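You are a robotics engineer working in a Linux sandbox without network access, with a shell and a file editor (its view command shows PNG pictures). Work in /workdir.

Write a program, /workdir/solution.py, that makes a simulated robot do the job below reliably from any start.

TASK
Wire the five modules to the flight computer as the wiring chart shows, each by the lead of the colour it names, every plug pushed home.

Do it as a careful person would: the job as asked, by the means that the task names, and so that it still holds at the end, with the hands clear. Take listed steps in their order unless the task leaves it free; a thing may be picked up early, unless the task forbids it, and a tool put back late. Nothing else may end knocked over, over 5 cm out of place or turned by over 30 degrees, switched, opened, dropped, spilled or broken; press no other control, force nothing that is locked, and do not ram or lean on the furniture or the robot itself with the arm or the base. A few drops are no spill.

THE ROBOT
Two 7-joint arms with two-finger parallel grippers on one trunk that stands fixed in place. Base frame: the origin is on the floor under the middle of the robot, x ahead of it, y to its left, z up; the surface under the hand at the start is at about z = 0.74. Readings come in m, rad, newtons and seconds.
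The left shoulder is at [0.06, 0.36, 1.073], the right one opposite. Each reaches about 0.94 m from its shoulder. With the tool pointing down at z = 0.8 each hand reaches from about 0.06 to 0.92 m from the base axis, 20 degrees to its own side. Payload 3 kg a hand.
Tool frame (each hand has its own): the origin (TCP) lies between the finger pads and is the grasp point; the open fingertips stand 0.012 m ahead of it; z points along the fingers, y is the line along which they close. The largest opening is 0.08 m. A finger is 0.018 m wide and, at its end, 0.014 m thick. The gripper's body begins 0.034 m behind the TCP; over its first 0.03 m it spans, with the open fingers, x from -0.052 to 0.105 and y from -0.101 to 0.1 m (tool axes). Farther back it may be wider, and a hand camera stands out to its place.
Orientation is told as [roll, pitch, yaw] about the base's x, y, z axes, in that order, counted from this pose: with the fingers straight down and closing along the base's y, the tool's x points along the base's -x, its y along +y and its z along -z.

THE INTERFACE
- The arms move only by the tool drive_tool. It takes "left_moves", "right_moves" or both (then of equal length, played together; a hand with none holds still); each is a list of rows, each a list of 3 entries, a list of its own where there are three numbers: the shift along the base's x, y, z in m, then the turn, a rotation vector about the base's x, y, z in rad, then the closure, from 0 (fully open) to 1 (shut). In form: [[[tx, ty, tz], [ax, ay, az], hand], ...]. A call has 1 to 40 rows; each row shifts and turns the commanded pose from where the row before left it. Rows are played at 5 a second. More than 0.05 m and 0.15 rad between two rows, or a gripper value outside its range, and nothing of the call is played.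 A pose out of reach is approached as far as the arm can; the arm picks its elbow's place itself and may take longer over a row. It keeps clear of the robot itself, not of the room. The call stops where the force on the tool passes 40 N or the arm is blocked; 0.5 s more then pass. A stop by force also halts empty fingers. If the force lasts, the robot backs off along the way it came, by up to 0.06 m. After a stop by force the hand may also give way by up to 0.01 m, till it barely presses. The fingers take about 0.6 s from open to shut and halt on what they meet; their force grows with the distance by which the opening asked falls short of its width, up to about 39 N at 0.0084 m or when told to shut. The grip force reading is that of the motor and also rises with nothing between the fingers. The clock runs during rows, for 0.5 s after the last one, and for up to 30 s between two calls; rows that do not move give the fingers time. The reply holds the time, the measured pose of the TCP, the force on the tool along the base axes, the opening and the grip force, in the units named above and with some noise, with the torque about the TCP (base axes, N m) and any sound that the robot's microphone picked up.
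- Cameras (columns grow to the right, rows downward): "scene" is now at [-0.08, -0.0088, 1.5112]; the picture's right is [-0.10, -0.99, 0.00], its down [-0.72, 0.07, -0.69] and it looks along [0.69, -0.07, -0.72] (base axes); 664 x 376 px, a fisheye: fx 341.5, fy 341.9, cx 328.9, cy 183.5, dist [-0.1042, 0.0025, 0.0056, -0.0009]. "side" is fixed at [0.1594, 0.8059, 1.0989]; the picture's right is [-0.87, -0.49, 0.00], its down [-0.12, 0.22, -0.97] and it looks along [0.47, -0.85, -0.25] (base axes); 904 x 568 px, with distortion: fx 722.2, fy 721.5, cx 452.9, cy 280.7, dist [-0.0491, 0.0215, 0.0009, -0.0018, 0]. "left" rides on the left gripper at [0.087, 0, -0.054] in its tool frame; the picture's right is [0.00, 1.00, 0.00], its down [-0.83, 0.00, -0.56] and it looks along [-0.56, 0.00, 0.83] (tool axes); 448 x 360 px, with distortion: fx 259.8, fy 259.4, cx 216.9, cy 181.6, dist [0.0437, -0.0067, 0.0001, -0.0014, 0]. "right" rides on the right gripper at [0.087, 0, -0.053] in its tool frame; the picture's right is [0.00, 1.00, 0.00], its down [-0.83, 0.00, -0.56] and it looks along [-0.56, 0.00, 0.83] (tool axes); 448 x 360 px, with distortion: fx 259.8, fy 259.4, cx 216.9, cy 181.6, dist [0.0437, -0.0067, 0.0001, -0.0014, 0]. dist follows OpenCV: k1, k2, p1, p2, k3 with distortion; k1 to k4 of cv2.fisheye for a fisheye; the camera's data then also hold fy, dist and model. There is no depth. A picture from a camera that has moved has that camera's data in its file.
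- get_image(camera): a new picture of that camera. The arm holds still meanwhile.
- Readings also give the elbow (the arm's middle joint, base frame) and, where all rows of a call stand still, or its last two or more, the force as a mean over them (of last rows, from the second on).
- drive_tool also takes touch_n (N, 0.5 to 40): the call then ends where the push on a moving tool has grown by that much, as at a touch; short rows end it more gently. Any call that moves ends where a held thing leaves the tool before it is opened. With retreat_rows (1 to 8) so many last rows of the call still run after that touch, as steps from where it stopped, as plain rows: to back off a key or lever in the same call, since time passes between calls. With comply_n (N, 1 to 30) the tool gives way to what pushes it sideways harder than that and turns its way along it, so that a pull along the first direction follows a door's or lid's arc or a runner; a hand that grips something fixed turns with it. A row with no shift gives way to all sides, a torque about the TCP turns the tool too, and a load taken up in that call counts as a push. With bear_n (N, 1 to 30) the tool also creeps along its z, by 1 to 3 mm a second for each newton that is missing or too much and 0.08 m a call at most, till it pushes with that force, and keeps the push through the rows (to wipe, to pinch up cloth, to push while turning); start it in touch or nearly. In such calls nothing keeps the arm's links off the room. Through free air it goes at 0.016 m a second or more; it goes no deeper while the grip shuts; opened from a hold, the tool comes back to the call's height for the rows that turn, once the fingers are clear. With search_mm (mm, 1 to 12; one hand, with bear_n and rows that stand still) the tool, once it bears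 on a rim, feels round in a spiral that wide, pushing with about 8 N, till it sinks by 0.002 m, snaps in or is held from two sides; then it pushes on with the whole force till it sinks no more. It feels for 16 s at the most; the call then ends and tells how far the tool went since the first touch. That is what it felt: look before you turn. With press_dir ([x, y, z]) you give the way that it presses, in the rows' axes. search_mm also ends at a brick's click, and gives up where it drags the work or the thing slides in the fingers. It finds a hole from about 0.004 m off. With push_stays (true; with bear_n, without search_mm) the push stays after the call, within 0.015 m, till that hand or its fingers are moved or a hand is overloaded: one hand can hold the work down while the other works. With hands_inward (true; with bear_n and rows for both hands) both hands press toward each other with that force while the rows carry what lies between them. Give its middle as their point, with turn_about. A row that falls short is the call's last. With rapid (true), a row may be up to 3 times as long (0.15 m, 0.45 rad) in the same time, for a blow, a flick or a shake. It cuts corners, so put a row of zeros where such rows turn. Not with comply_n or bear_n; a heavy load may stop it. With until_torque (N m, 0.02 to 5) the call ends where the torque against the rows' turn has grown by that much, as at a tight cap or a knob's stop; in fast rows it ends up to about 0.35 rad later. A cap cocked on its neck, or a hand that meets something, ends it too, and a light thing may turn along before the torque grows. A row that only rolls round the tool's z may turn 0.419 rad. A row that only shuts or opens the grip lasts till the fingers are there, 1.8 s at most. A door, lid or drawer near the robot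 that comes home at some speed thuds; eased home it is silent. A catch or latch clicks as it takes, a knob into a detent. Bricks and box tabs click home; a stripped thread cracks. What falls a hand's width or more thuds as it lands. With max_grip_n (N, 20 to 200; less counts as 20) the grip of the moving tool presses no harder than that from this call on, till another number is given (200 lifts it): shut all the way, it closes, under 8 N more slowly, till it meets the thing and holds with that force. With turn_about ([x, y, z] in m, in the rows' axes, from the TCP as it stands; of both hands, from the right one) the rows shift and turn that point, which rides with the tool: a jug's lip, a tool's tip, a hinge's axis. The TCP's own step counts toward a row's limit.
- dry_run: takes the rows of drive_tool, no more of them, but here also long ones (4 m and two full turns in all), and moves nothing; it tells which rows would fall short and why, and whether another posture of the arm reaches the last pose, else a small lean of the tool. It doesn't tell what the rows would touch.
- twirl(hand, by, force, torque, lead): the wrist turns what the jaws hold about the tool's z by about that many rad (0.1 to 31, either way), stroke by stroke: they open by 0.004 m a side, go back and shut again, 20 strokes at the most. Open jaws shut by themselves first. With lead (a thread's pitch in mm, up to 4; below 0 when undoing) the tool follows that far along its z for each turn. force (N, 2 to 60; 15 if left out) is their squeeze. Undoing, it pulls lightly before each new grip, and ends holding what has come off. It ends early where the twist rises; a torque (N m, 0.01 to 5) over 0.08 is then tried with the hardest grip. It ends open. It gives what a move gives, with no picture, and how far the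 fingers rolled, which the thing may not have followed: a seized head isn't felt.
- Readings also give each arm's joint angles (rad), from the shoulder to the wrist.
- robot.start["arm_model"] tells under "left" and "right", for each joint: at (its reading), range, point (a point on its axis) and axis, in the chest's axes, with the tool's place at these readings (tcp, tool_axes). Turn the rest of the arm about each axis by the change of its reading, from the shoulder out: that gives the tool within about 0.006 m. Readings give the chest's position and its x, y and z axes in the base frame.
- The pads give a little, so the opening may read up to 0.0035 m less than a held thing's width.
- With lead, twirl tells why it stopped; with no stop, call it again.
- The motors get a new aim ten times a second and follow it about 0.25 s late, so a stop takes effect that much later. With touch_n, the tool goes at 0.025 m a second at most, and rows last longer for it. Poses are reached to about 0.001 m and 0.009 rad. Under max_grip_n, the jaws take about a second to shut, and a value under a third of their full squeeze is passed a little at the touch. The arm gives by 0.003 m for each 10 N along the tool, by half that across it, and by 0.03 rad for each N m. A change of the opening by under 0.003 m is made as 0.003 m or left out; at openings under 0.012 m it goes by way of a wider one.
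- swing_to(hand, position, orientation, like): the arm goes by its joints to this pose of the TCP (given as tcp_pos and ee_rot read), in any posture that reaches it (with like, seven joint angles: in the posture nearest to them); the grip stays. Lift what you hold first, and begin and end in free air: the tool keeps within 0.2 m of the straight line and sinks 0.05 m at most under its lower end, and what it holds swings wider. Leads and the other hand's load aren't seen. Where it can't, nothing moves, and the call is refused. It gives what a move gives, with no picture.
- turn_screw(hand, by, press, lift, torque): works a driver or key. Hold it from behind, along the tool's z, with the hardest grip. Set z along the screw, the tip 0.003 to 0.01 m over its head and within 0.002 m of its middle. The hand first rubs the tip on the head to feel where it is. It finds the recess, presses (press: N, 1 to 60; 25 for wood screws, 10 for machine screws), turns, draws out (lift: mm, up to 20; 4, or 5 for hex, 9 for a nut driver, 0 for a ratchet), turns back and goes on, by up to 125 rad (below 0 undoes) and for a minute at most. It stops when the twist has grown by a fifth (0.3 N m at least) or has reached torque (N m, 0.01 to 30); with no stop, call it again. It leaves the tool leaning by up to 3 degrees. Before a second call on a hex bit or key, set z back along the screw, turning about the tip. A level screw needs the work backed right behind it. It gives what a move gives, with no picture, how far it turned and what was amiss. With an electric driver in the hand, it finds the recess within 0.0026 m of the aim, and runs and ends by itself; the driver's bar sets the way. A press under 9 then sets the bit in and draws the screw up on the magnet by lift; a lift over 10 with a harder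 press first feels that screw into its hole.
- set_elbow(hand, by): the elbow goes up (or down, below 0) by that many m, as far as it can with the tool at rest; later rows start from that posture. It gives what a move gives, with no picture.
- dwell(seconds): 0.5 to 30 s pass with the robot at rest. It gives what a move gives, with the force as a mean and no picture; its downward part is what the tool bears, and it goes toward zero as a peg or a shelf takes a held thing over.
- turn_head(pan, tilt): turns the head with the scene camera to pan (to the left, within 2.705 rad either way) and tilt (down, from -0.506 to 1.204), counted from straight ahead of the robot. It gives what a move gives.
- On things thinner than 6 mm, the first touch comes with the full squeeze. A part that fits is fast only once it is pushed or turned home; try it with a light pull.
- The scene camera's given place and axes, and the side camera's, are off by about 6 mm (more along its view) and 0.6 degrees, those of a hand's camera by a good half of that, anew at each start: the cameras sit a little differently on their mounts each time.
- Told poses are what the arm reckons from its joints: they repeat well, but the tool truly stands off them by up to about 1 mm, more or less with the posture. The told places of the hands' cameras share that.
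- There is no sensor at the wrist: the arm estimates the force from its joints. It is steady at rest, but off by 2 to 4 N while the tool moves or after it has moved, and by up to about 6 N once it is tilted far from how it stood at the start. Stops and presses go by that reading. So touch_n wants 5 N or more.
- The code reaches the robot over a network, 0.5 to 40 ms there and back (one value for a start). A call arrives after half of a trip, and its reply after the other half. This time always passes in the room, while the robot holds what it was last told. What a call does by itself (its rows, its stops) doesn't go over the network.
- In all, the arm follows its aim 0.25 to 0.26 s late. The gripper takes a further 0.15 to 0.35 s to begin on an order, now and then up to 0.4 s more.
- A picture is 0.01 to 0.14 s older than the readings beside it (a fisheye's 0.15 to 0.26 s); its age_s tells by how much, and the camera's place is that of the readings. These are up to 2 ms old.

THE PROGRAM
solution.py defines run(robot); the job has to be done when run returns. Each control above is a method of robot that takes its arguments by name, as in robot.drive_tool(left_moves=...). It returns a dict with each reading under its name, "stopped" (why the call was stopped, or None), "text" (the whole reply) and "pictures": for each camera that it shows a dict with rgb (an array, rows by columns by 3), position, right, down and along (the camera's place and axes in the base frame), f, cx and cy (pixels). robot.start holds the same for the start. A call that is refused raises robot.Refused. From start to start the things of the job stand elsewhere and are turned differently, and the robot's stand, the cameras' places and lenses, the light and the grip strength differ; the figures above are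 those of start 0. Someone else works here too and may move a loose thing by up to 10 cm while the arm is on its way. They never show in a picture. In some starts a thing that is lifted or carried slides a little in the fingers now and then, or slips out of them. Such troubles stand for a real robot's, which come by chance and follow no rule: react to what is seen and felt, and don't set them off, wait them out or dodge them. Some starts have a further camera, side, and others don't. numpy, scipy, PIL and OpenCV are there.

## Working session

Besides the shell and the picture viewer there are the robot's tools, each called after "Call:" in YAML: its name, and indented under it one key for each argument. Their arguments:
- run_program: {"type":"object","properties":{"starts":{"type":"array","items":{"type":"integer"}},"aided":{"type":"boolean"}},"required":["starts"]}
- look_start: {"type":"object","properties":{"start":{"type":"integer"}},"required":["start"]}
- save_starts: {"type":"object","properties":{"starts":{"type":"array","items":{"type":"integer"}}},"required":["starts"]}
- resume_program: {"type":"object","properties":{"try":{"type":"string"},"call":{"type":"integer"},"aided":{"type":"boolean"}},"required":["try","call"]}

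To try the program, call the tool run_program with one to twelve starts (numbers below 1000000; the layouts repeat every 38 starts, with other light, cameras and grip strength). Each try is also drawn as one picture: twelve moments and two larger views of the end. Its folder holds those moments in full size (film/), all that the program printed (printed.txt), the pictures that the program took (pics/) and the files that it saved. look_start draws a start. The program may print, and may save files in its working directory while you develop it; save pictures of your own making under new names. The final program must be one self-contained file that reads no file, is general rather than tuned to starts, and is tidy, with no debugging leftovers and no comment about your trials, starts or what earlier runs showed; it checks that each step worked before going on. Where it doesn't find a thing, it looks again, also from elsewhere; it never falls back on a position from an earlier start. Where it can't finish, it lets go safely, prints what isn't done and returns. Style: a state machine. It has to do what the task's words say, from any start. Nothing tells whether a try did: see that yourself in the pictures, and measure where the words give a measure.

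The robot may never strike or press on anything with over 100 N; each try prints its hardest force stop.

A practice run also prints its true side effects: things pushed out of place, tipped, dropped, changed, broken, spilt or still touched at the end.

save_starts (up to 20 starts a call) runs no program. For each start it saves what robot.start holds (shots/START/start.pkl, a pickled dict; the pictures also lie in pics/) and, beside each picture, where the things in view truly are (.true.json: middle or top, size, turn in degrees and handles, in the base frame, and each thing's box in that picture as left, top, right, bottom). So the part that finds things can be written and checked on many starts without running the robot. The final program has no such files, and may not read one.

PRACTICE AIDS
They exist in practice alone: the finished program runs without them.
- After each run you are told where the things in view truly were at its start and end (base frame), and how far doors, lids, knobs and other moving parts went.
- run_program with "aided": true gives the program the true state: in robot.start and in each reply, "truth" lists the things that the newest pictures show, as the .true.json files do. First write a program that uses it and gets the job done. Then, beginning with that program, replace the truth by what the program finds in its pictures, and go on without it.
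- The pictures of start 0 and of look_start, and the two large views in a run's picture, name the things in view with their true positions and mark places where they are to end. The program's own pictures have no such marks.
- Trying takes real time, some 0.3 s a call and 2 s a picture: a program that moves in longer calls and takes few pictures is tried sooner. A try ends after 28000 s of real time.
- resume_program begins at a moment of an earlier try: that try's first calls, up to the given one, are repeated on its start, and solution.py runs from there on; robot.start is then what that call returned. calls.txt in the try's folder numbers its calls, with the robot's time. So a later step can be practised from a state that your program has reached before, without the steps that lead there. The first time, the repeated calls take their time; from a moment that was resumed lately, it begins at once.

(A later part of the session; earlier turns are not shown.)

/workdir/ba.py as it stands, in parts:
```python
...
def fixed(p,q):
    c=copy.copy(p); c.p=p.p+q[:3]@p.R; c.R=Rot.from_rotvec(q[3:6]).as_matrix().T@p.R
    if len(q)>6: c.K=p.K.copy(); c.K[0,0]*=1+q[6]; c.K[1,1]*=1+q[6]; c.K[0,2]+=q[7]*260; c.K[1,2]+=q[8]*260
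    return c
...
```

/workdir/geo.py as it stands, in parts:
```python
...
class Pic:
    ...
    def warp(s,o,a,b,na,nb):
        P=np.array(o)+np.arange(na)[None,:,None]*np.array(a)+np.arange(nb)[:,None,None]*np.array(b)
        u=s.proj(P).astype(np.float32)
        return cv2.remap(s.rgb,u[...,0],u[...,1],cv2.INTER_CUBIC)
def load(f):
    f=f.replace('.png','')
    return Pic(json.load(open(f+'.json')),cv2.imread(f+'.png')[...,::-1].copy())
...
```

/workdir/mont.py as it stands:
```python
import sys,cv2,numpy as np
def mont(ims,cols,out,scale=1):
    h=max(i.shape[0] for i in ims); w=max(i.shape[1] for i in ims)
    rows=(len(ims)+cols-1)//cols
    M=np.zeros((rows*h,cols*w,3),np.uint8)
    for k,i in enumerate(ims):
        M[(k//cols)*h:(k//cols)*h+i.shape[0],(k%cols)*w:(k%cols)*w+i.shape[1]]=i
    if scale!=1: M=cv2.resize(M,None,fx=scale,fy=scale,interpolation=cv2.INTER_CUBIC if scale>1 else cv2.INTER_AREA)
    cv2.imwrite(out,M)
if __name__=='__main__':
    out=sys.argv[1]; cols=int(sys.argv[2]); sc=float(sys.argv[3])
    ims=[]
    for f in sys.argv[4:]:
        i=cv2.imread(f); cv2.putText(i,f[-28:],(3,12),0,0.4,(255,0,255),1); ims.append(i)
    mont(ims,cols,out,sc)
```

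View /workdir/start0/pics/000_scene.png

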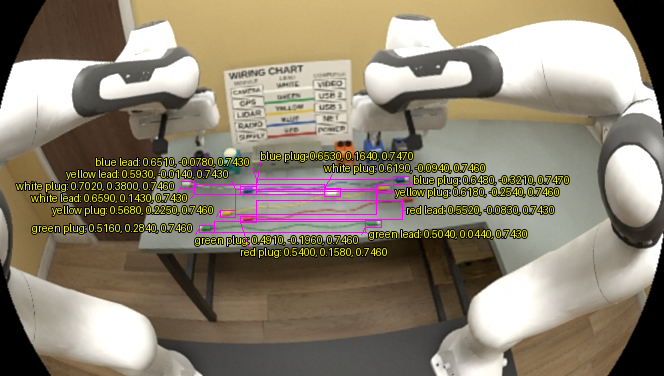

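```bash
cd /workdir; cat > t1.py <<'E'
import pickle,cv2,numpy as np
from mont import mont
d=pickle.load(open('runs/009_start19/survey.pkl','rb'))
print([(i,x['tag'],x['hand'][0],np.round(x['pos'],2).tolist(),np.round(x['rot'],2).tolist()) for i,x in enumerate(d)])
ims=[x['pic']['rgb'][...,::-1] for x in d if x['tag'] in('over','chart','high')]
mont(ims[:12],4,'v/a.png',1)
E
python3 t1.py; cat shots/0/pics/*scene.true.json | head -c 2500; ls shots/0 shots/0/pics
```

```text
[(0, 'over', 'l', [0.47, 0.25, 0.95], [-0.0, -0.25, 0.0]), (1, 'over', 'l', [0.47, 0.05, 0.95], [-0.0, -0.25, 0.0]), (2, 'chart', 'l', [0.5, 0.0, 0.97], [-0.01, -0.9, 0.01]), (3, 'turn', 'l', [0.69, -0.1, 0.87], [0.0, -0.35, 0.6]), (4, 'turn', 'l', [0.7, -0.1, 0.87], [-0.0, -0.35, -0.6]), (5, 'turn', 'l', [0.7, -0.1, 0.87], [0.4, -0.35, 0.0]), (6, 'turn', 'l', [0.69, -0.1, 0.87], [-0.4, -0.35, 0.0]), (7, 'turn', 'l', [0.69, -0.1, 0.87], [0.0, -0.1, -0.0]), (8, 'near', 'l', [0.71, -0.15, 0.83], [-0.0, -0.35, 0.0]), (9, 'near', 'l', [0.71, -0.04, 0.83], [-0.0, -0.35, 0.0]), (10, 'near', 'l', [0.71, 0.08, 0.83], [-0.0, -0.35, 0.0]), (11, 'near', 'l', [0.71, 0.2, 0.83], [-0.0, -0.35, 0.0]), (12, 'high', 'l', [0.73, 0.15, 0.91], [0.0, -0.1, -0.0]), (13, 'high', 'l', [0.73, 0.04, 0.91], [0.0, -0.1, 0.0]), (14, 'high', 'l', [0.73, -0.08, 0.91], [0.0, -0.1, 0.0]), (15, 'grip', 'l', [0.73, -0.08, 0.91], [0.0, -0.1, 0.0]), (16, 'grip', 'l', [0.73, -0.08, 0.91], [0.0, -0.1, 0.0]), (17, 'over', 'r', [0.47, -0.25, 0.95], [-0.0, -0.25, 0.0]), (18, 'over', 'r', [0.47, -0.05, 0.95], [-0.0, -0.25, 0.0]), (19, 'turn', 'r', [0.69, -0.1, 0.87], [-0.0, -0.35, 0.6]), (20, 'turn', 'r', [0.69, -0.1, 0.87], [-0.0, -0.34, -0.6]), (21, 'turn', 'r', [0.69, -0.1, 0.87], [0.4, -0.35, -0.0]), (22, 'turn', 'r', [0.69, -0.1, 0.87],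 [-0.4, -0.35, -0.0]), (23, 'turn', 'r', [0.69, -0.1, 0.87], [-0.0, -0.1, -0.0]), (24, 'near', 'r', [0.71, -0.05, 0.83], [-0.0, -0.35, 0.0]), (25, 'near', 'r', [0.71, -0.18, 0.83], [-0.0, -0.35, 0.0]), (26, 'near', 'r', [0.71, -0.31, 0.83], [-0.0, -0.35, 0.0]), (27, 'near', 'r', [0.71, -0.44, 0.83], [-0.0, -0.35, 0.0]), (28, 'high', 'r', [0.72, -0.39, 0.91], [0.0, -0.1, 0.0]), (29, 'high', 'r', [0.72, -0.26, 0.91], [0.0, -0.1, 0.0]), (30, 'high', 'r', [0.72, -0.13, 0.91], [0.0, -0.1, 0.0]), (31, 'grip', 'r', [0.72, -0.13, 0.91], [0.0, -0.1, 0.0]), (32, 'grip', 'r', [0.72, -0.13, 0.91], [0.0, -0.1, 0.0])]
{"time_s": 0.0, "things": [{"name": "white lead", "centre": [0.659, 0.143, 0.743], "corners": [[0.62, -0.072, 0.746], [0.62, -0.072, 0.746], [0.699, 0.359, 0.746], [0.699, 0.359, 0.746]], "top_z": 0.746, "box": [194, 184, 324, 194]}, {"name": "white plug", "centre": [0.702, 0.38, 0.746], "size": [0.021, 0.013, 0.047], "yaw": -10.0, "tilt": 90, "foot_top_z": [0.74, 0.753], "box": [181, 181, 194, 188]}, {"name": "white plug", "centre": [0.619, -0.094, 0.746], "size": [0.021, 0.013, 0.047], "yaw": 176.0, "tilt": 90, "foot_top_z": [0.74, 0.753], "box": [324, 188, 340, 196]}, {"name": "green lead", "centre": [0.504, 0.044, 0.743], "corners": [[0.492, -0.175, 0.746], [0.492, -0.175, 0.746], [0.515, 0.263, 0.746], [0.515, 0.263, 0.746]], "top_z": 0.746, "box": [214, 221, 365, 232]}, {"name": "green plug", "centre": [0.516, 0.284, 0.746], "size": [0.017, 0.012, 0.047], "yaw": -3.0, "tilt": 90, "foot_top_z": [0.74, 0.752], "box": [199, 225, 214, 232]}, {"name": "green plug", "centre": [0.491, -0.196, 0.746], "size": [0.017, 0.012, 0.047], "yaw": 177.0, "tilt": 90, "foot_top_z": [0.74, 0.752], "box": [365, 220, 381, 227]}, {"name": "yellow lead", "centre": [0.593, -0.014, 0.743],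 "corners": [[0.57, 0.203, 0.746], [0.616, -0.232, 0.746], [0.616, -0.232, 0.746], [0.57, 0.203, 0.746]], "top_z": 0.746, "box": [235, 189, 376, 214]}, {"name": "yellow plug", "centre": [0.568, 0.225, 0.746], "size": [0.017, 0.012, 0.047], "yaw": 6.0, "tilt": 90, "foot_top_z": [0.74, 0.752], "box": [220, 210, 235, 217]}, {"name": "yellow plug", "centre": [0.618, -0.254, 0.746], "size": [0.017, 0.012, 0.047], "yaw": -174.0, "tilt": 90, "foot_top_z": [0.74, 0.752], "box": [376, 185, 391, 193]}, {"name": "blue lead", "centre": [0.651, -0.078, 0.743], "corners": [[0.653, 0.141, 0.747], [0.649, -0.297, 0.747], [0.649, -0.297, 0.747], [0.653, 0.141, 0.747]], "top_z": 0.748, "box": [256, 179, 393, 191]}, {"name": "blue plug", "centre": [0.653, 0.164, 0.747], "size": [0.016, 0.015, 0.051], "yaw": -1.0, "tilt": 90, "foot_top_z": [0.74, 0.755], "box": [240, 186, 256, 194]}, {"name": "blue plug", "centre": [0.648, -0.321, 0.747], "size": [0.016, 0.015, 0.051], "yaw": 179.0, "tilt": 90, "foot_top_z": [0.74, 0.755], "box": [393, 176, 409, 184]}, {"name": "red lead", "centre": [0.552, -0.083, 0.743], "corners": [[0.541, 0.136, 0.746], [0.563, -0.301, 0.746], [0.563, -0.301, 0.746], [0.541, 0.136, 0.746]], "top_z": 0.746, "box": [256, 200, 402, 219]}, {"name": "red plug", "centre": [0.54, 0.158, 0.746], "sshots/0:
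pics
start.pkl

shots/0/pics:
000_left.json
000_left.png
000_left.true.json
000_right.json
000_right.png
000_right.true.json
000_scene.json
000_scene.png
000_scene.true.json
000_side.json
000_side.png
000_side.true.json
```

View /workdir/v/a.png

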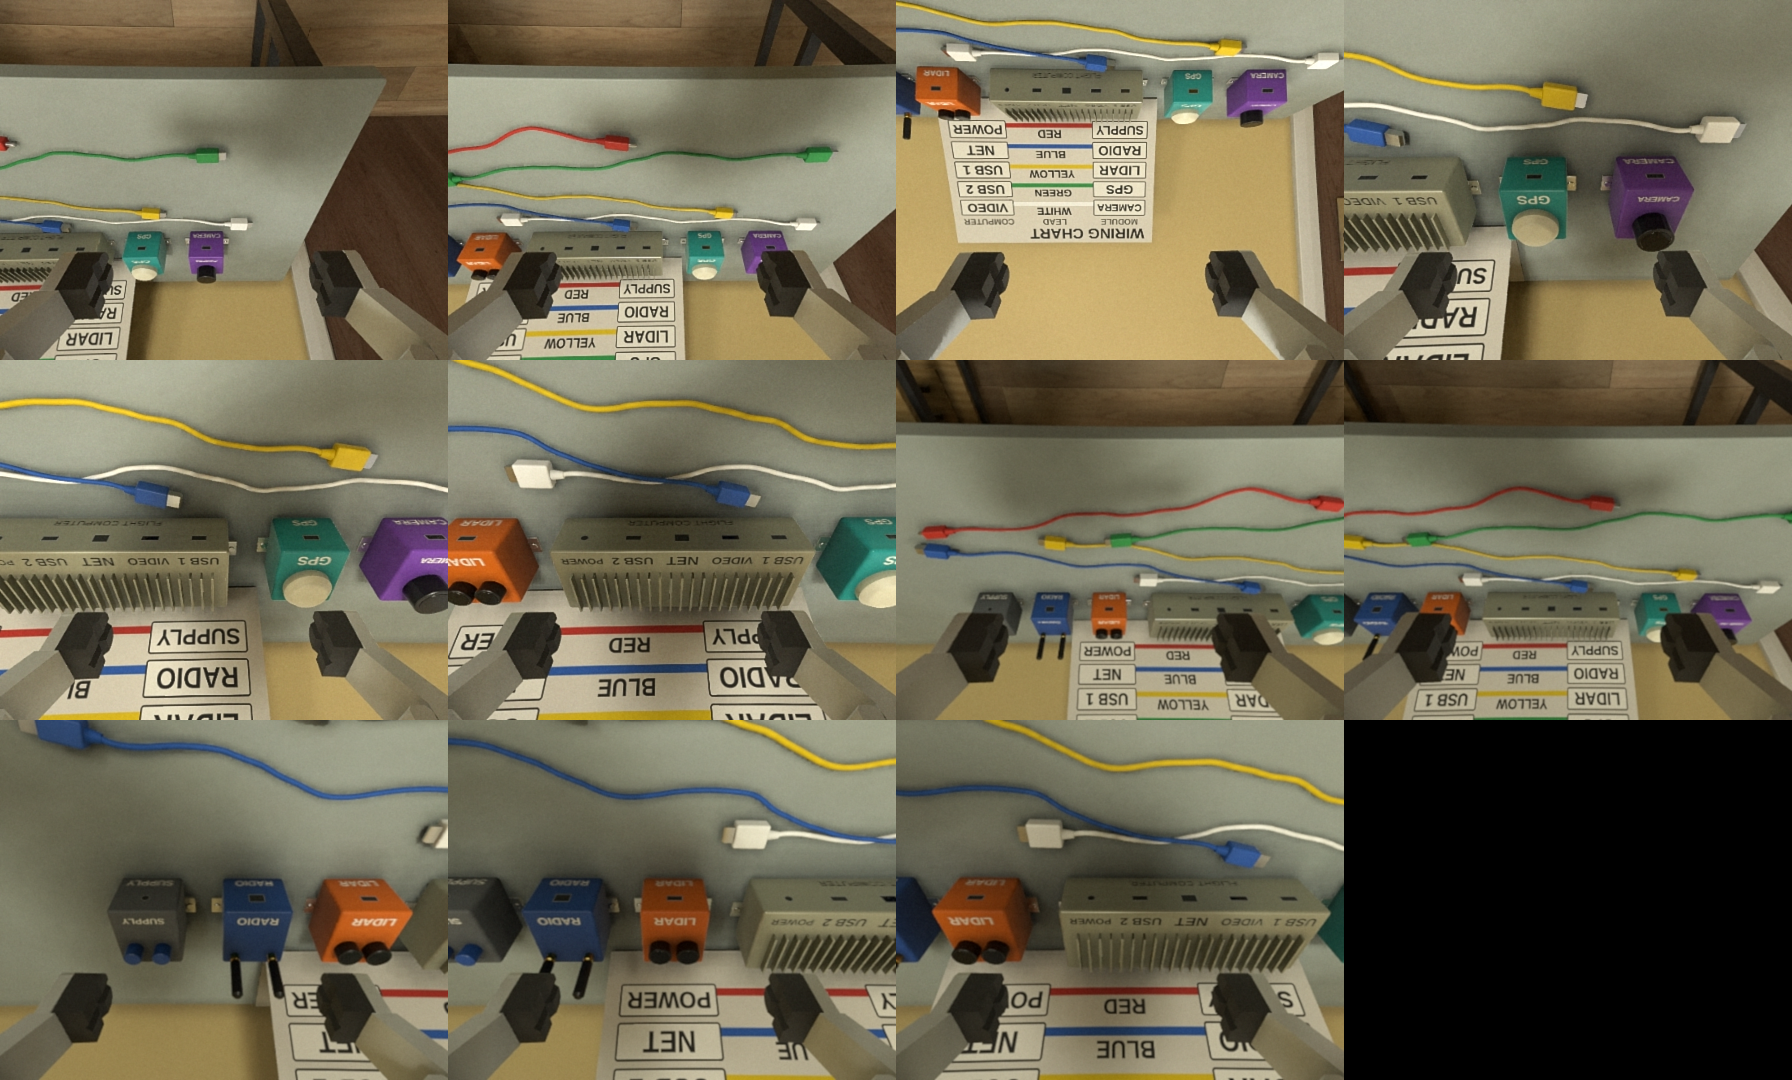

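```bash
cd /workdir; cat > t2.py <<'E'
import json,glob,cv2,numpy as np
from mont import mont
COL={'white':(255,255,255),'green':(60,200,60),'yellow':(0,220,240),'blue':(255,120,40),'red':(40,40,255)}
ims=[]
for s in range(38):
    T={}
    for f in glob.glob(f'shots/{s}/pics/*.true.json'):
        for t in json.load(open(f))['things']: T[t['name'],tuple(t['centre'])]=t
    ch=[t for t in T.values() if 'chart' in t['name']][0]
    fx=min((0.634,0.684,0.734,0.784),key=lambda v:abs(v-ch['centre'][0]+.174))
    ny=ch['centre'][1]+.035
    im=np.full((170,450,3),90,np.uint8); S=450
    px=lambda x,y:(int(225-(y-ny+.04)*S),int(35-(x-fx)*S))
    for o,w in((.3,.056),(.19,.056),(0,.235),(-.19,.056),(-.29,.056),(-.39,.056)):
        cv2.rectangle(im,px(fx,ny+o+w/2),px(fx+.055,ny+o-w/2),(30,30,30),-1)
    for c,col in COL.items():
        P=[t for t in T.values() if t['name']==c+' plug']
        if len(P)==2: cv2.line(im,px(*P[0]['centre'][:2]),px(*P[1]['centre'][:2]),col,1)
        for t in P:
            a=np.radians(t['yaw']+90); d=np.array([np.cos(a),np.sin(a)])*.0235; c0=np.array(t['centre'][:2])
            cv2.line(im,px(*(c0-d)),px(*(c0+d)),col,6)
    cv2.putText(im,f'{s} fx{fx} ny{ny:.2f}',(3,165),0,.45,(255,255,255),1)
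    im[-1]=0; im[:,-1]=0
    ims.append(im)
mont(ims,4,'v/a.png',1)
E
python3 t2.py
```

```text
Traceback (most recent call last):
  File "/workdir/t2.py", line 9, in <module>
    ch=[t for t in T.values() if 'chart' in t['name']][0]
       ~~~~~~~~~~~~~~~~~~~~~~~~~~~~~~~~~~~~~~~~~~~~~~~^^^
IndexError: list index out of range
```

View /workdir/v/a.png

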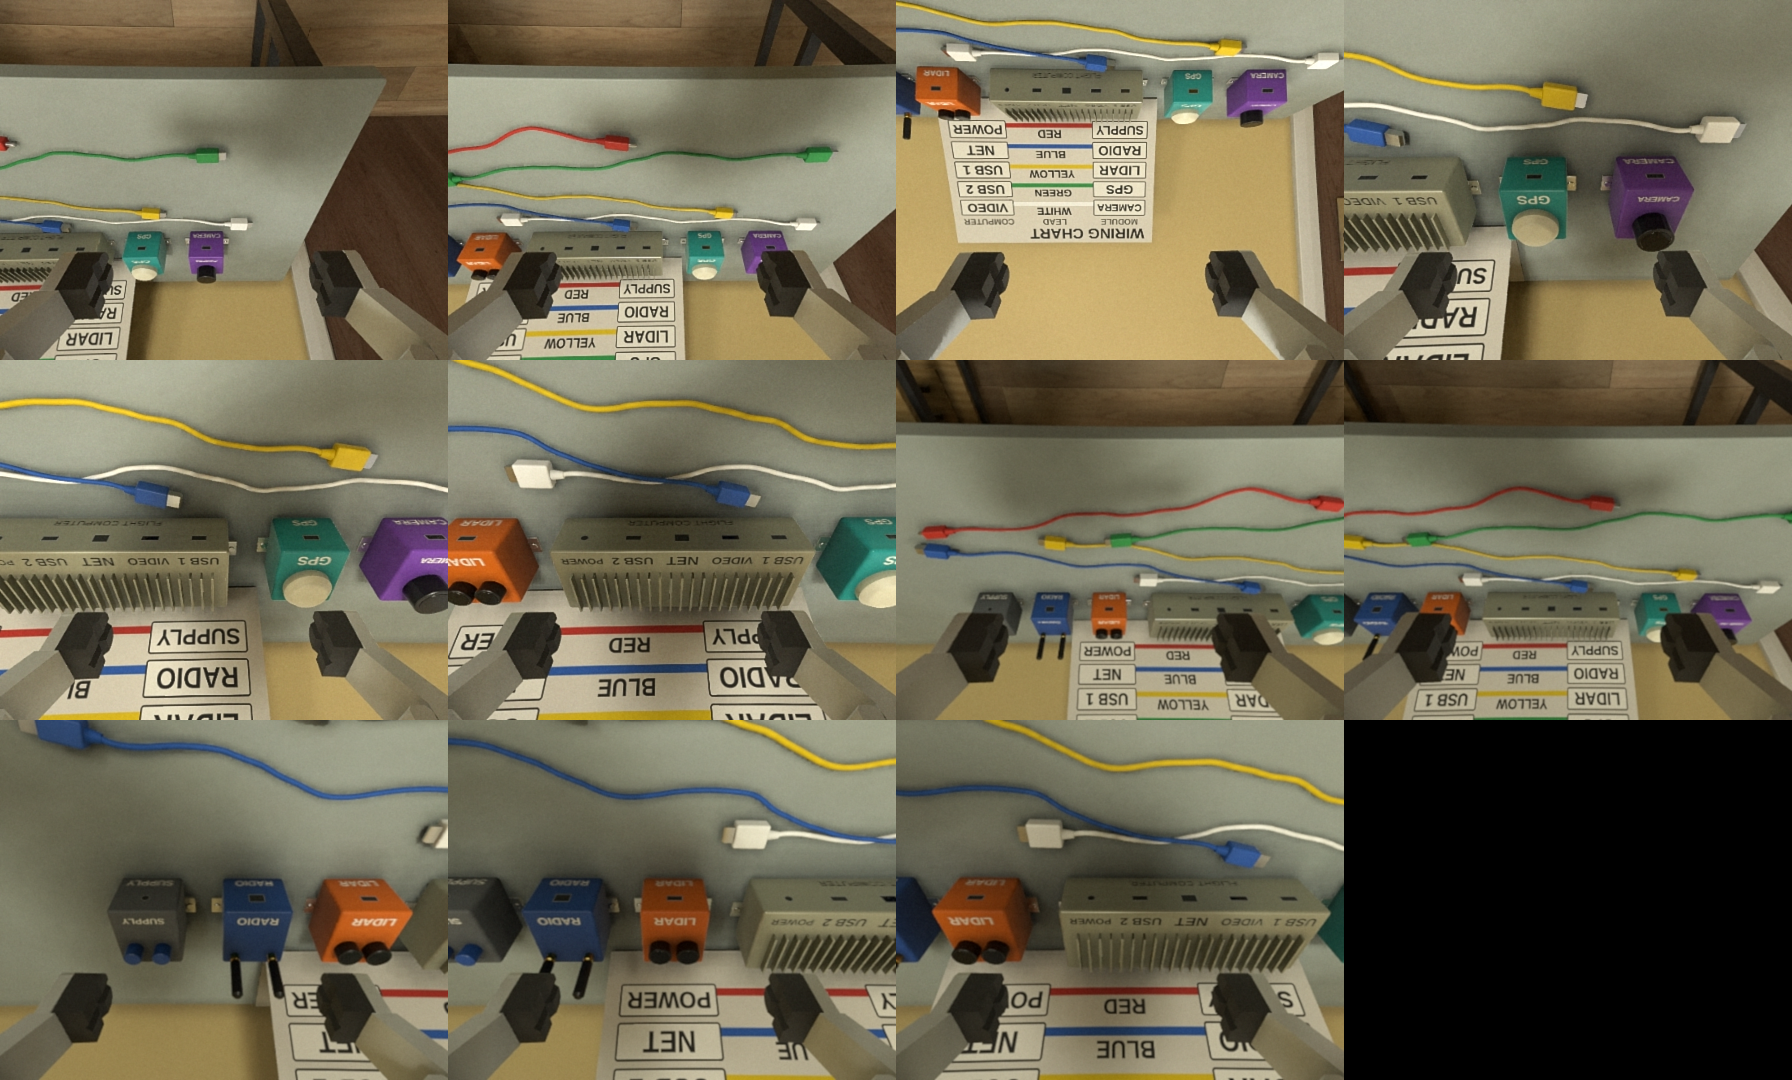

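```bash
cd /workdir; python3 - <<'E'
import json,glob
names=set()
for s in range(38):
    for f in glob.glob(f'shots/{s}/pics/*.true.json'):
        for t in json.load(open(f))['things']:
            if 'plug' not in t['name'] and 'lead' not in t['name']: names.add((s,t['name'],tuple(t['centre'])))
print(sorted(names))
E
cat c2.py | head -40
```

```text
[(1, 'wiring chart', (0.913, 0.052, 0.885)), (2, 'wiring chart', (0.851, 0.04, 0.885)), (3, 'wiring chart', (0.905, -0.09, 0.885)), (4, 'wiring chart', (0.899, -0.011, 0.885)), (5, 'wiring chart', (0.851, -0.01, 0.885)), (7, 'wiring chart', (0.849, -0.015, 0.885)), (8, 'wiring chart', (0.852, -0.02, 0.885)), (9, 'wiring chart', (0.804, 0.0, 0.885)), (12, 'wiring chart', (0.851, -0.018, 0.885)), (13, 'wiring chart', (0.799, -0.067, 0.885)), (14, 'wiring chart', (0.855, 0.056, 0.885)), (16, 'wiring chart', (0.851, -0.06, 0.885)), (17, 'wiring chart', (0.904, 0.02, 0.885)), (19, 'wiring chart', (0.959, -0.119, 0.885)), (20, 'wiring chart', (0.803, 0.022, 0.885)), (21, 'wiring chart', (0.801, 0.022, 0.885)), (22, 'wiring chart', (0.901, 0.04, 0.885)), (23, 'wiring chart', (0.801, -0.025, 0.885)), (25, 'wiring chart', (0.805, 0.018, 0.885)), (26, 'wiring chart', (0.851, 0.041, 0.885)), (27, 'wiring chart', (0.804, 0.008, 0.885)), (29, 'wiring chart', (0.856, -0.098, 0.885)), (31, 'wiring chart', (0.803, 0.02, 0.885)), (33, 'wiring chart', (0.803, 0.048, 0.885)), (34, 'wiring chart', (0.905, 0.045, 0.885)), (37, 'wiring chart', (0.909, 0.0, 0.885))]
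import json,glob
names=set()
for s in range(38):
    th={}
    for f in glob.glob(f'shots/{s}/pics/*.true.json'):
        d=json.load(open(f))
        for t in d['things']:
            names.add(t['name'])
            if 'plug' in t['name']: th[(t['name'],tuple(t['centre']))]=t
    print(s,' | '.join(f"{k[0][0]} {k[1][0]:.2f},{k[1][1]:+.2f},{int(round(k[1][2]*1000))} {t['yaw']:.0f}"+('' if t.get('tilt')==90 else f" t{t.get('tilt')}") for k,t in sorted(th.items())))
print(names)
```

```bash
cd /workdir; python3 - <<'E'
import re
s=open('t2.py').read()
s=s.replace("ch=[t for t in T.values() if 'chart' in t['name']][0]","ch=([t for t in T.values() if 'chart' in t['name']]+[{'centre':[max(t['centre'][0] for t in T.values())+.22,0]}])[0]")
open('t2.py','w').write(s)
E
python3 t2.py
```

```text
(no output)
```

View /workdir/v/a.png

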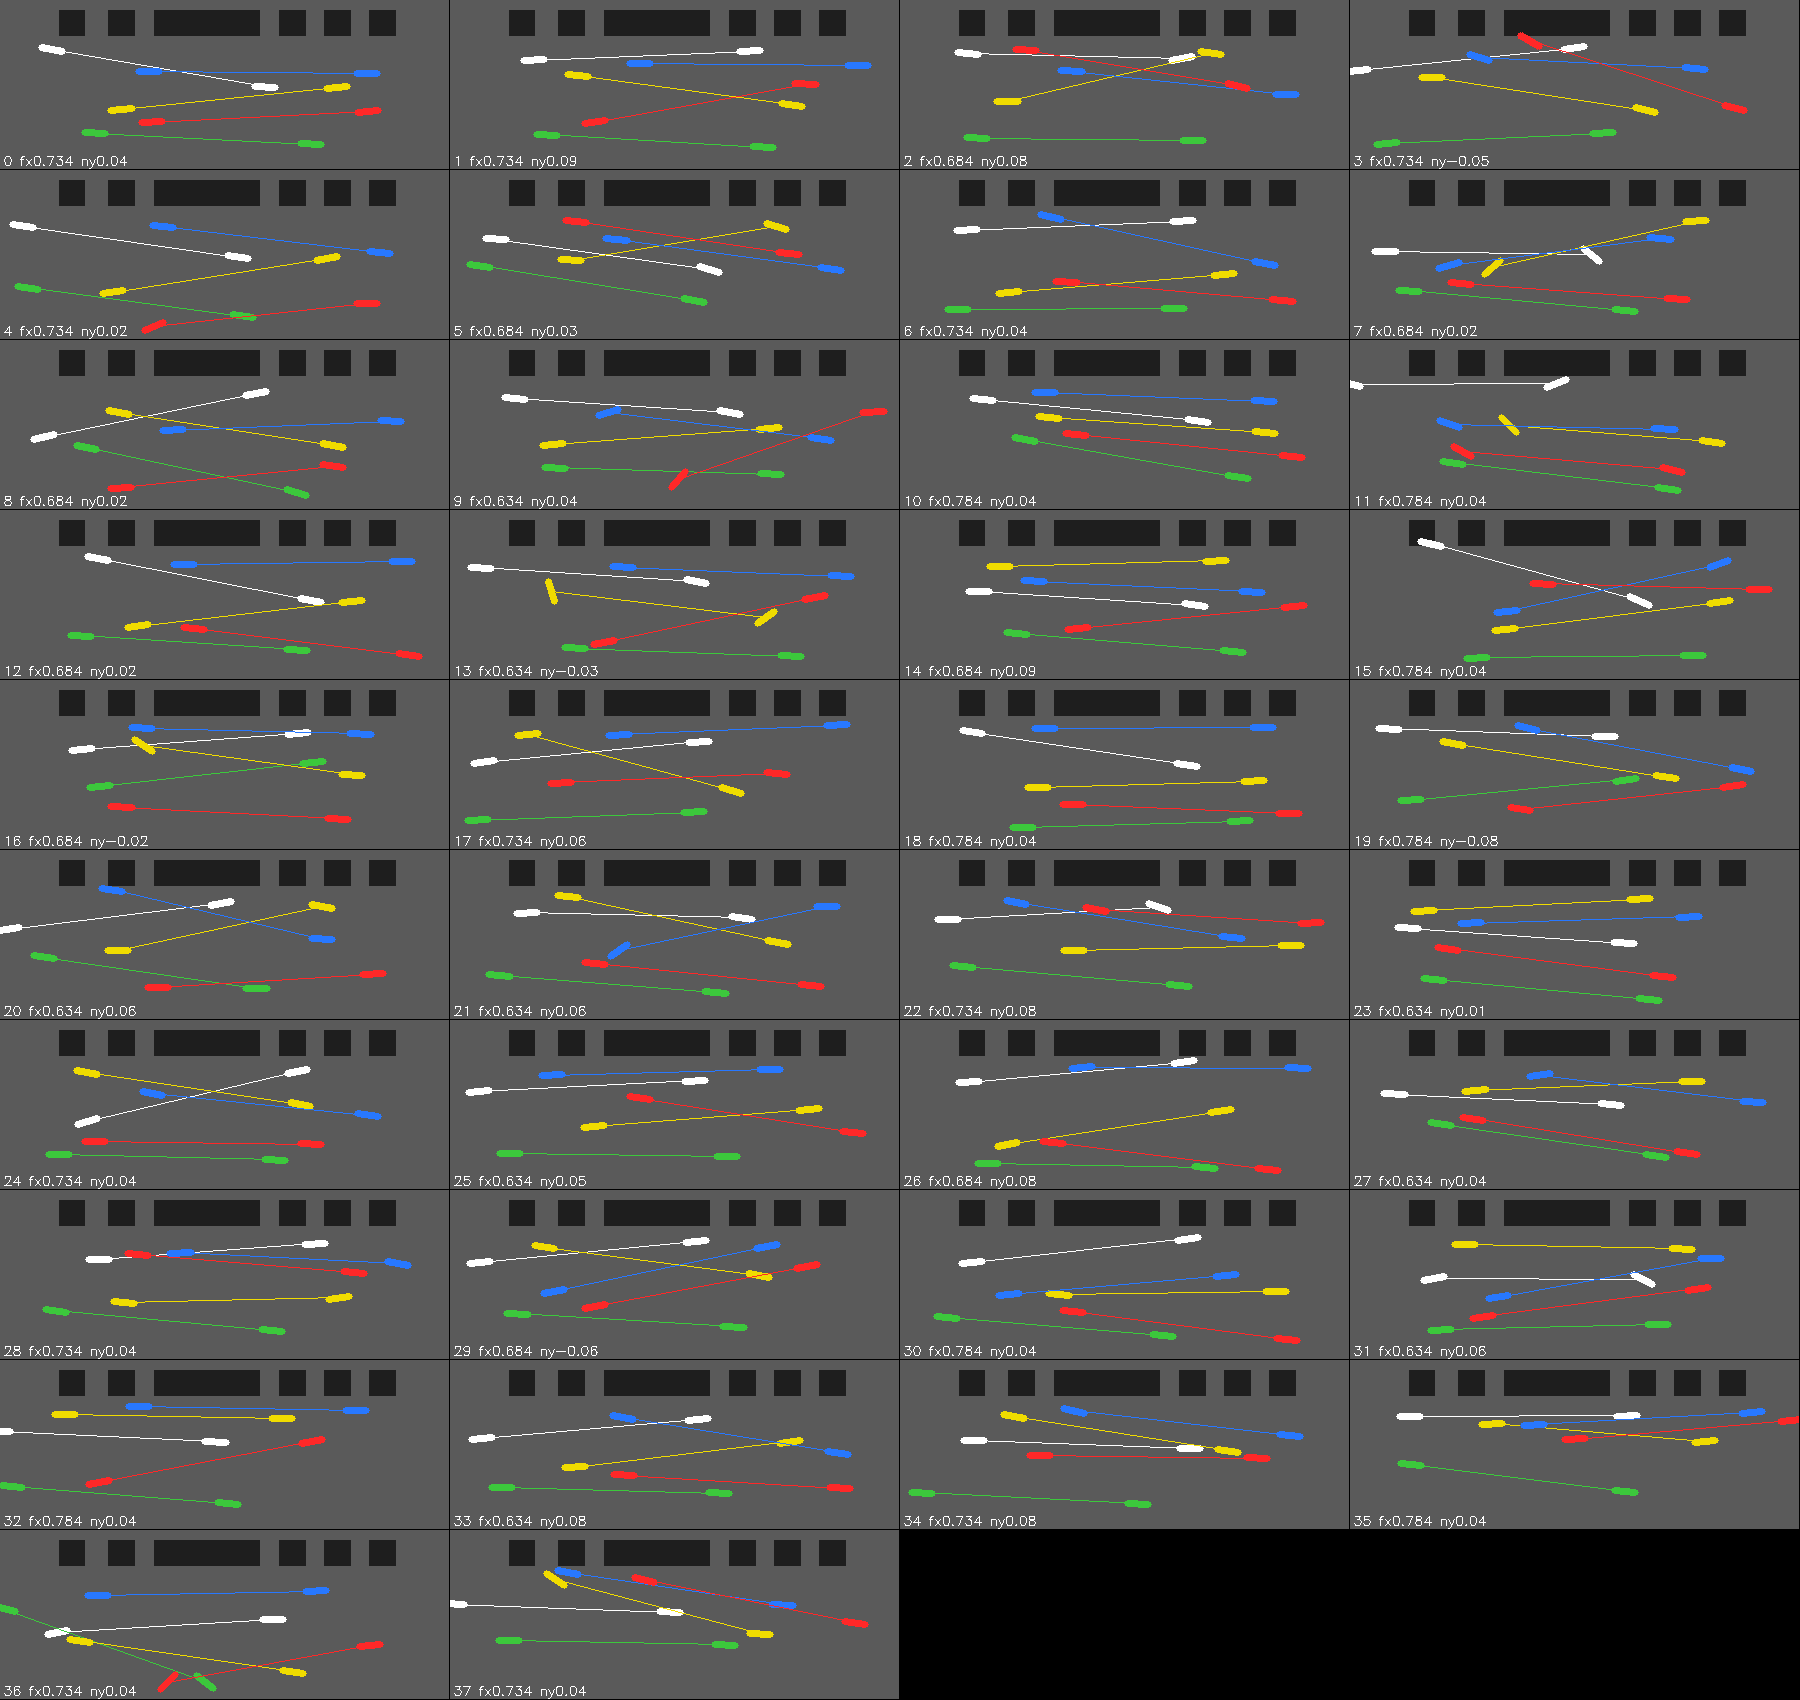

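```bash
cd /workdir; cat > t3.py <<'E'
import pickle,cv2,numpy as np
from mont import mont
from geo import *
from ba import fixed
Q=pickle.load(open('ba.pkl','rb'))
d=pickle.load(open('runs/009_start19/survey.pkl','rb'))
ims=[]
for i in (3,8,10,11,12,25,26,27,28):
    x=d[i]; im=cv2.resize(x['pic']['rgb'][60:300,:,::-1],None,fx=1.5,fy=1.5,interpolation=cv2.INTER_CUBIC)
    cv2.putText(im,str(i),(3,15),0,.6,(255,0,255),1); ims.append(im)
mont(ims,3,'v/a.png',1)
E
python3 t3.py
```

```text
(no output)
```

View /workdir/v/a.png

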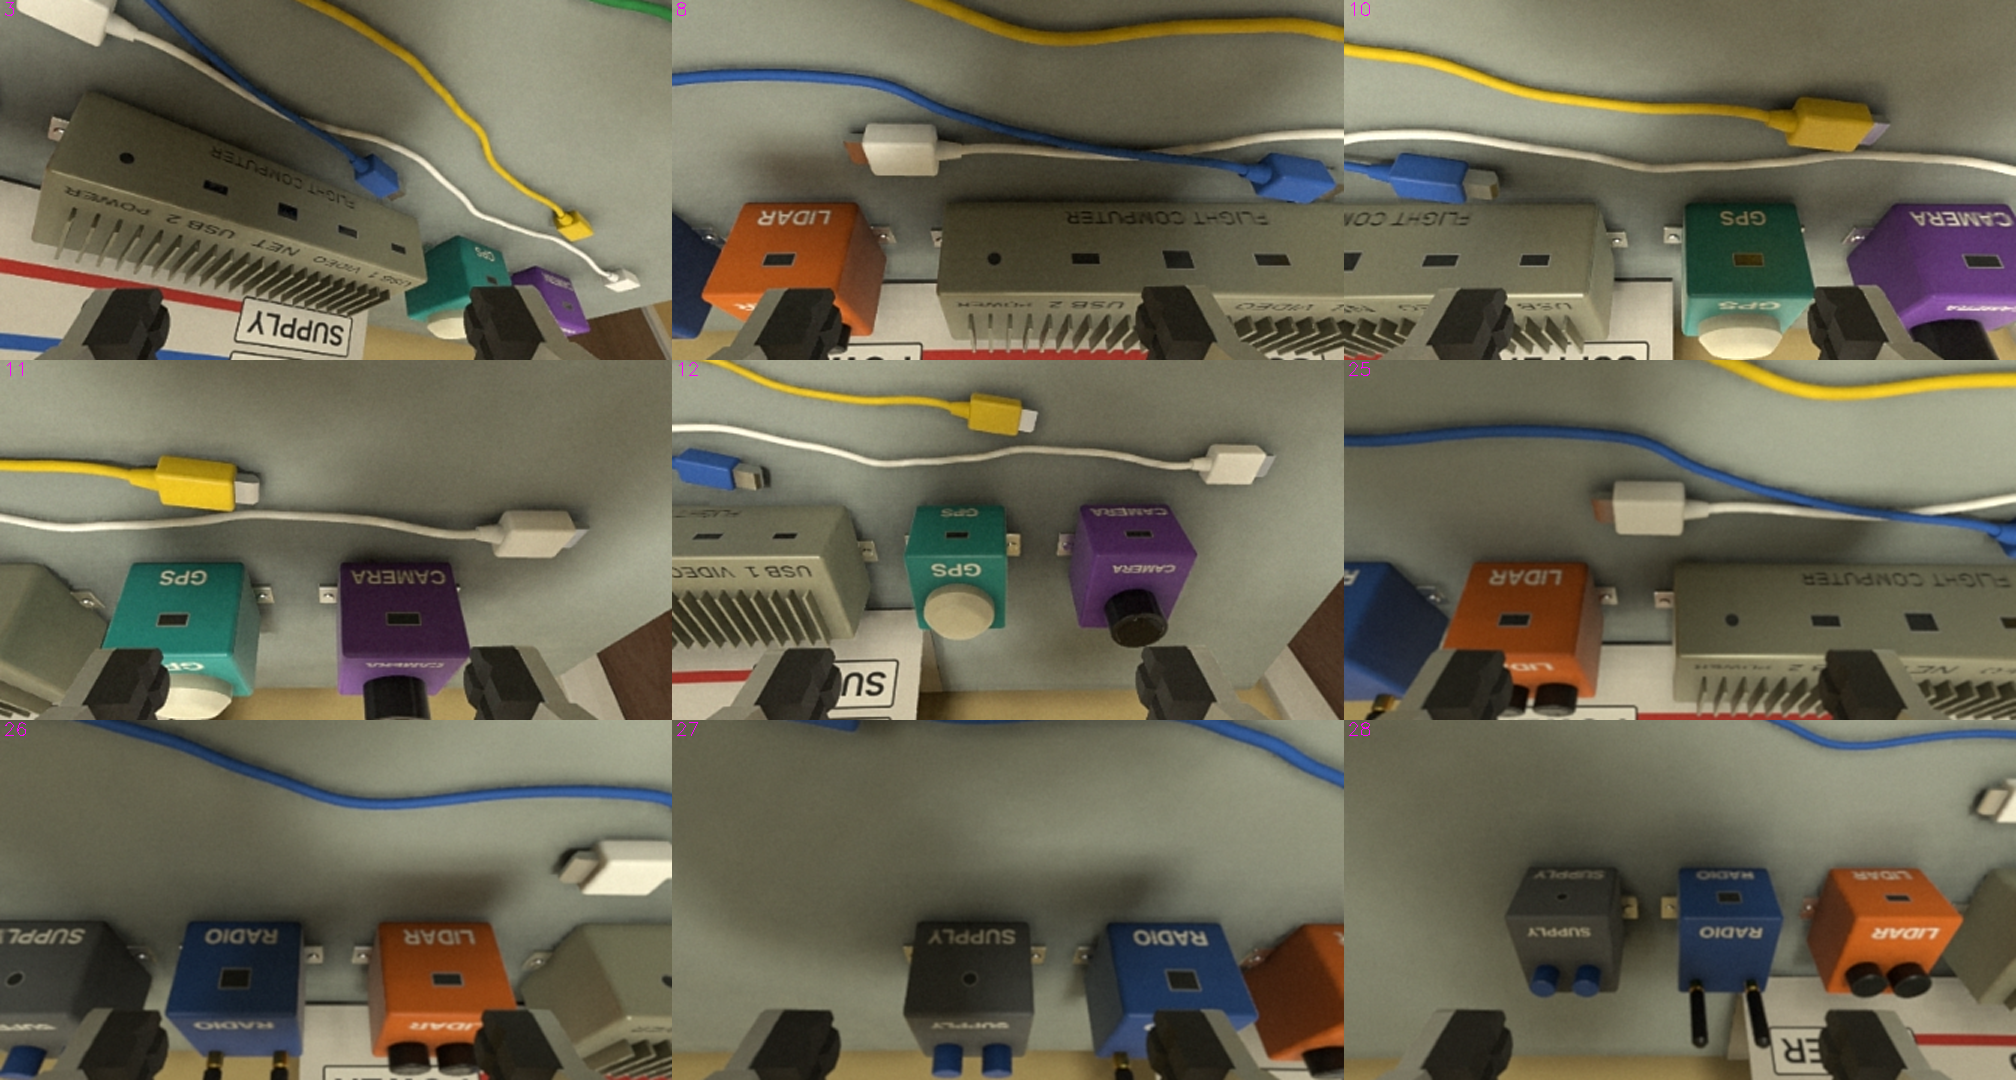

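View /workdir/start0/pics/000_side.png

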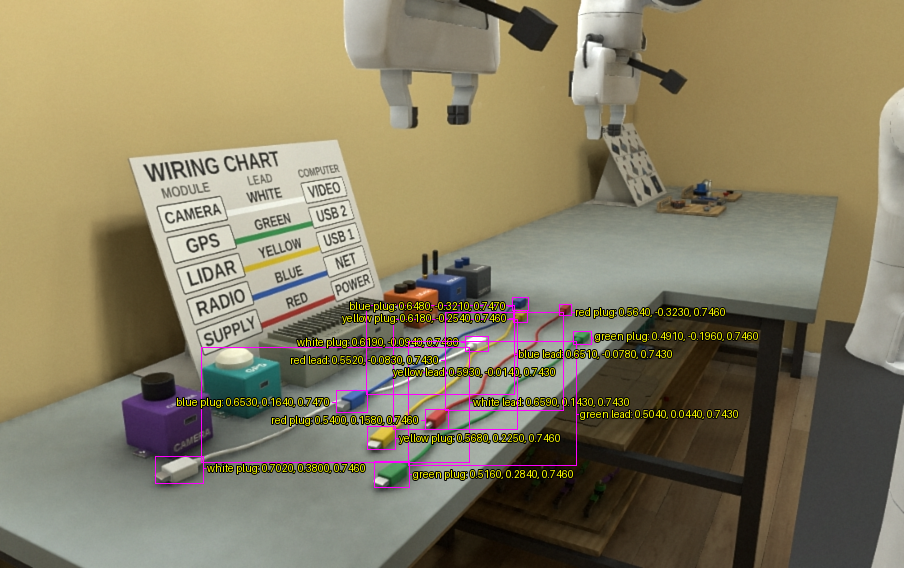

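```bash
cd /workdir; cat > t3.py <<'E'
import pickle,cv2,numpy as np
from mont import mont
from geo import *
from ba import fixed
Q=pickle.load(open('ba.pkl','rb'))
d=pickle.load(open('runs/009_start19/survey.pkl','rb'))
P=lambda i: fixed(Pic(d[i]['pic']),Q[19,d[i]['hand']])
fx=.784; ny=-.065
ims=[]
def lab(im,vals,f,axis):
    for v in vals:
        k=int(round(f(v)))
        if axis==0:
            im[k,::6]=(255,0,255); cv2.putText(im,f'{v*1000:.0f}',(0,k),0,.35,(255,255,0),1)
    return im
for i,y in ((12,.18),(14,-.065),(28,-.39),(29,-.3)):
    p=P(i); S=.0004
    a=p.warp([fx,y+.12,.83],[0,-S,0],[0,0,-S],600,250)[...,::-1].copy()
    ims.append(lab(a,np.arange(.74,.825,.01),lambda v:(.83-v)/S,0))
    for z in (.792,.81):
        a=p.warp([fx+.09,y+.12,z],[0,-S,0],[-S,0,0],600,250)[...,::-1].copy()
        ims.append(lab(a,np.arange(0,.085,.01),lambda v:(.09-v)/S,0))
mont(ims,3,'v/a.png',1)
E
python3 t3.py
```

```text
(no output)
```

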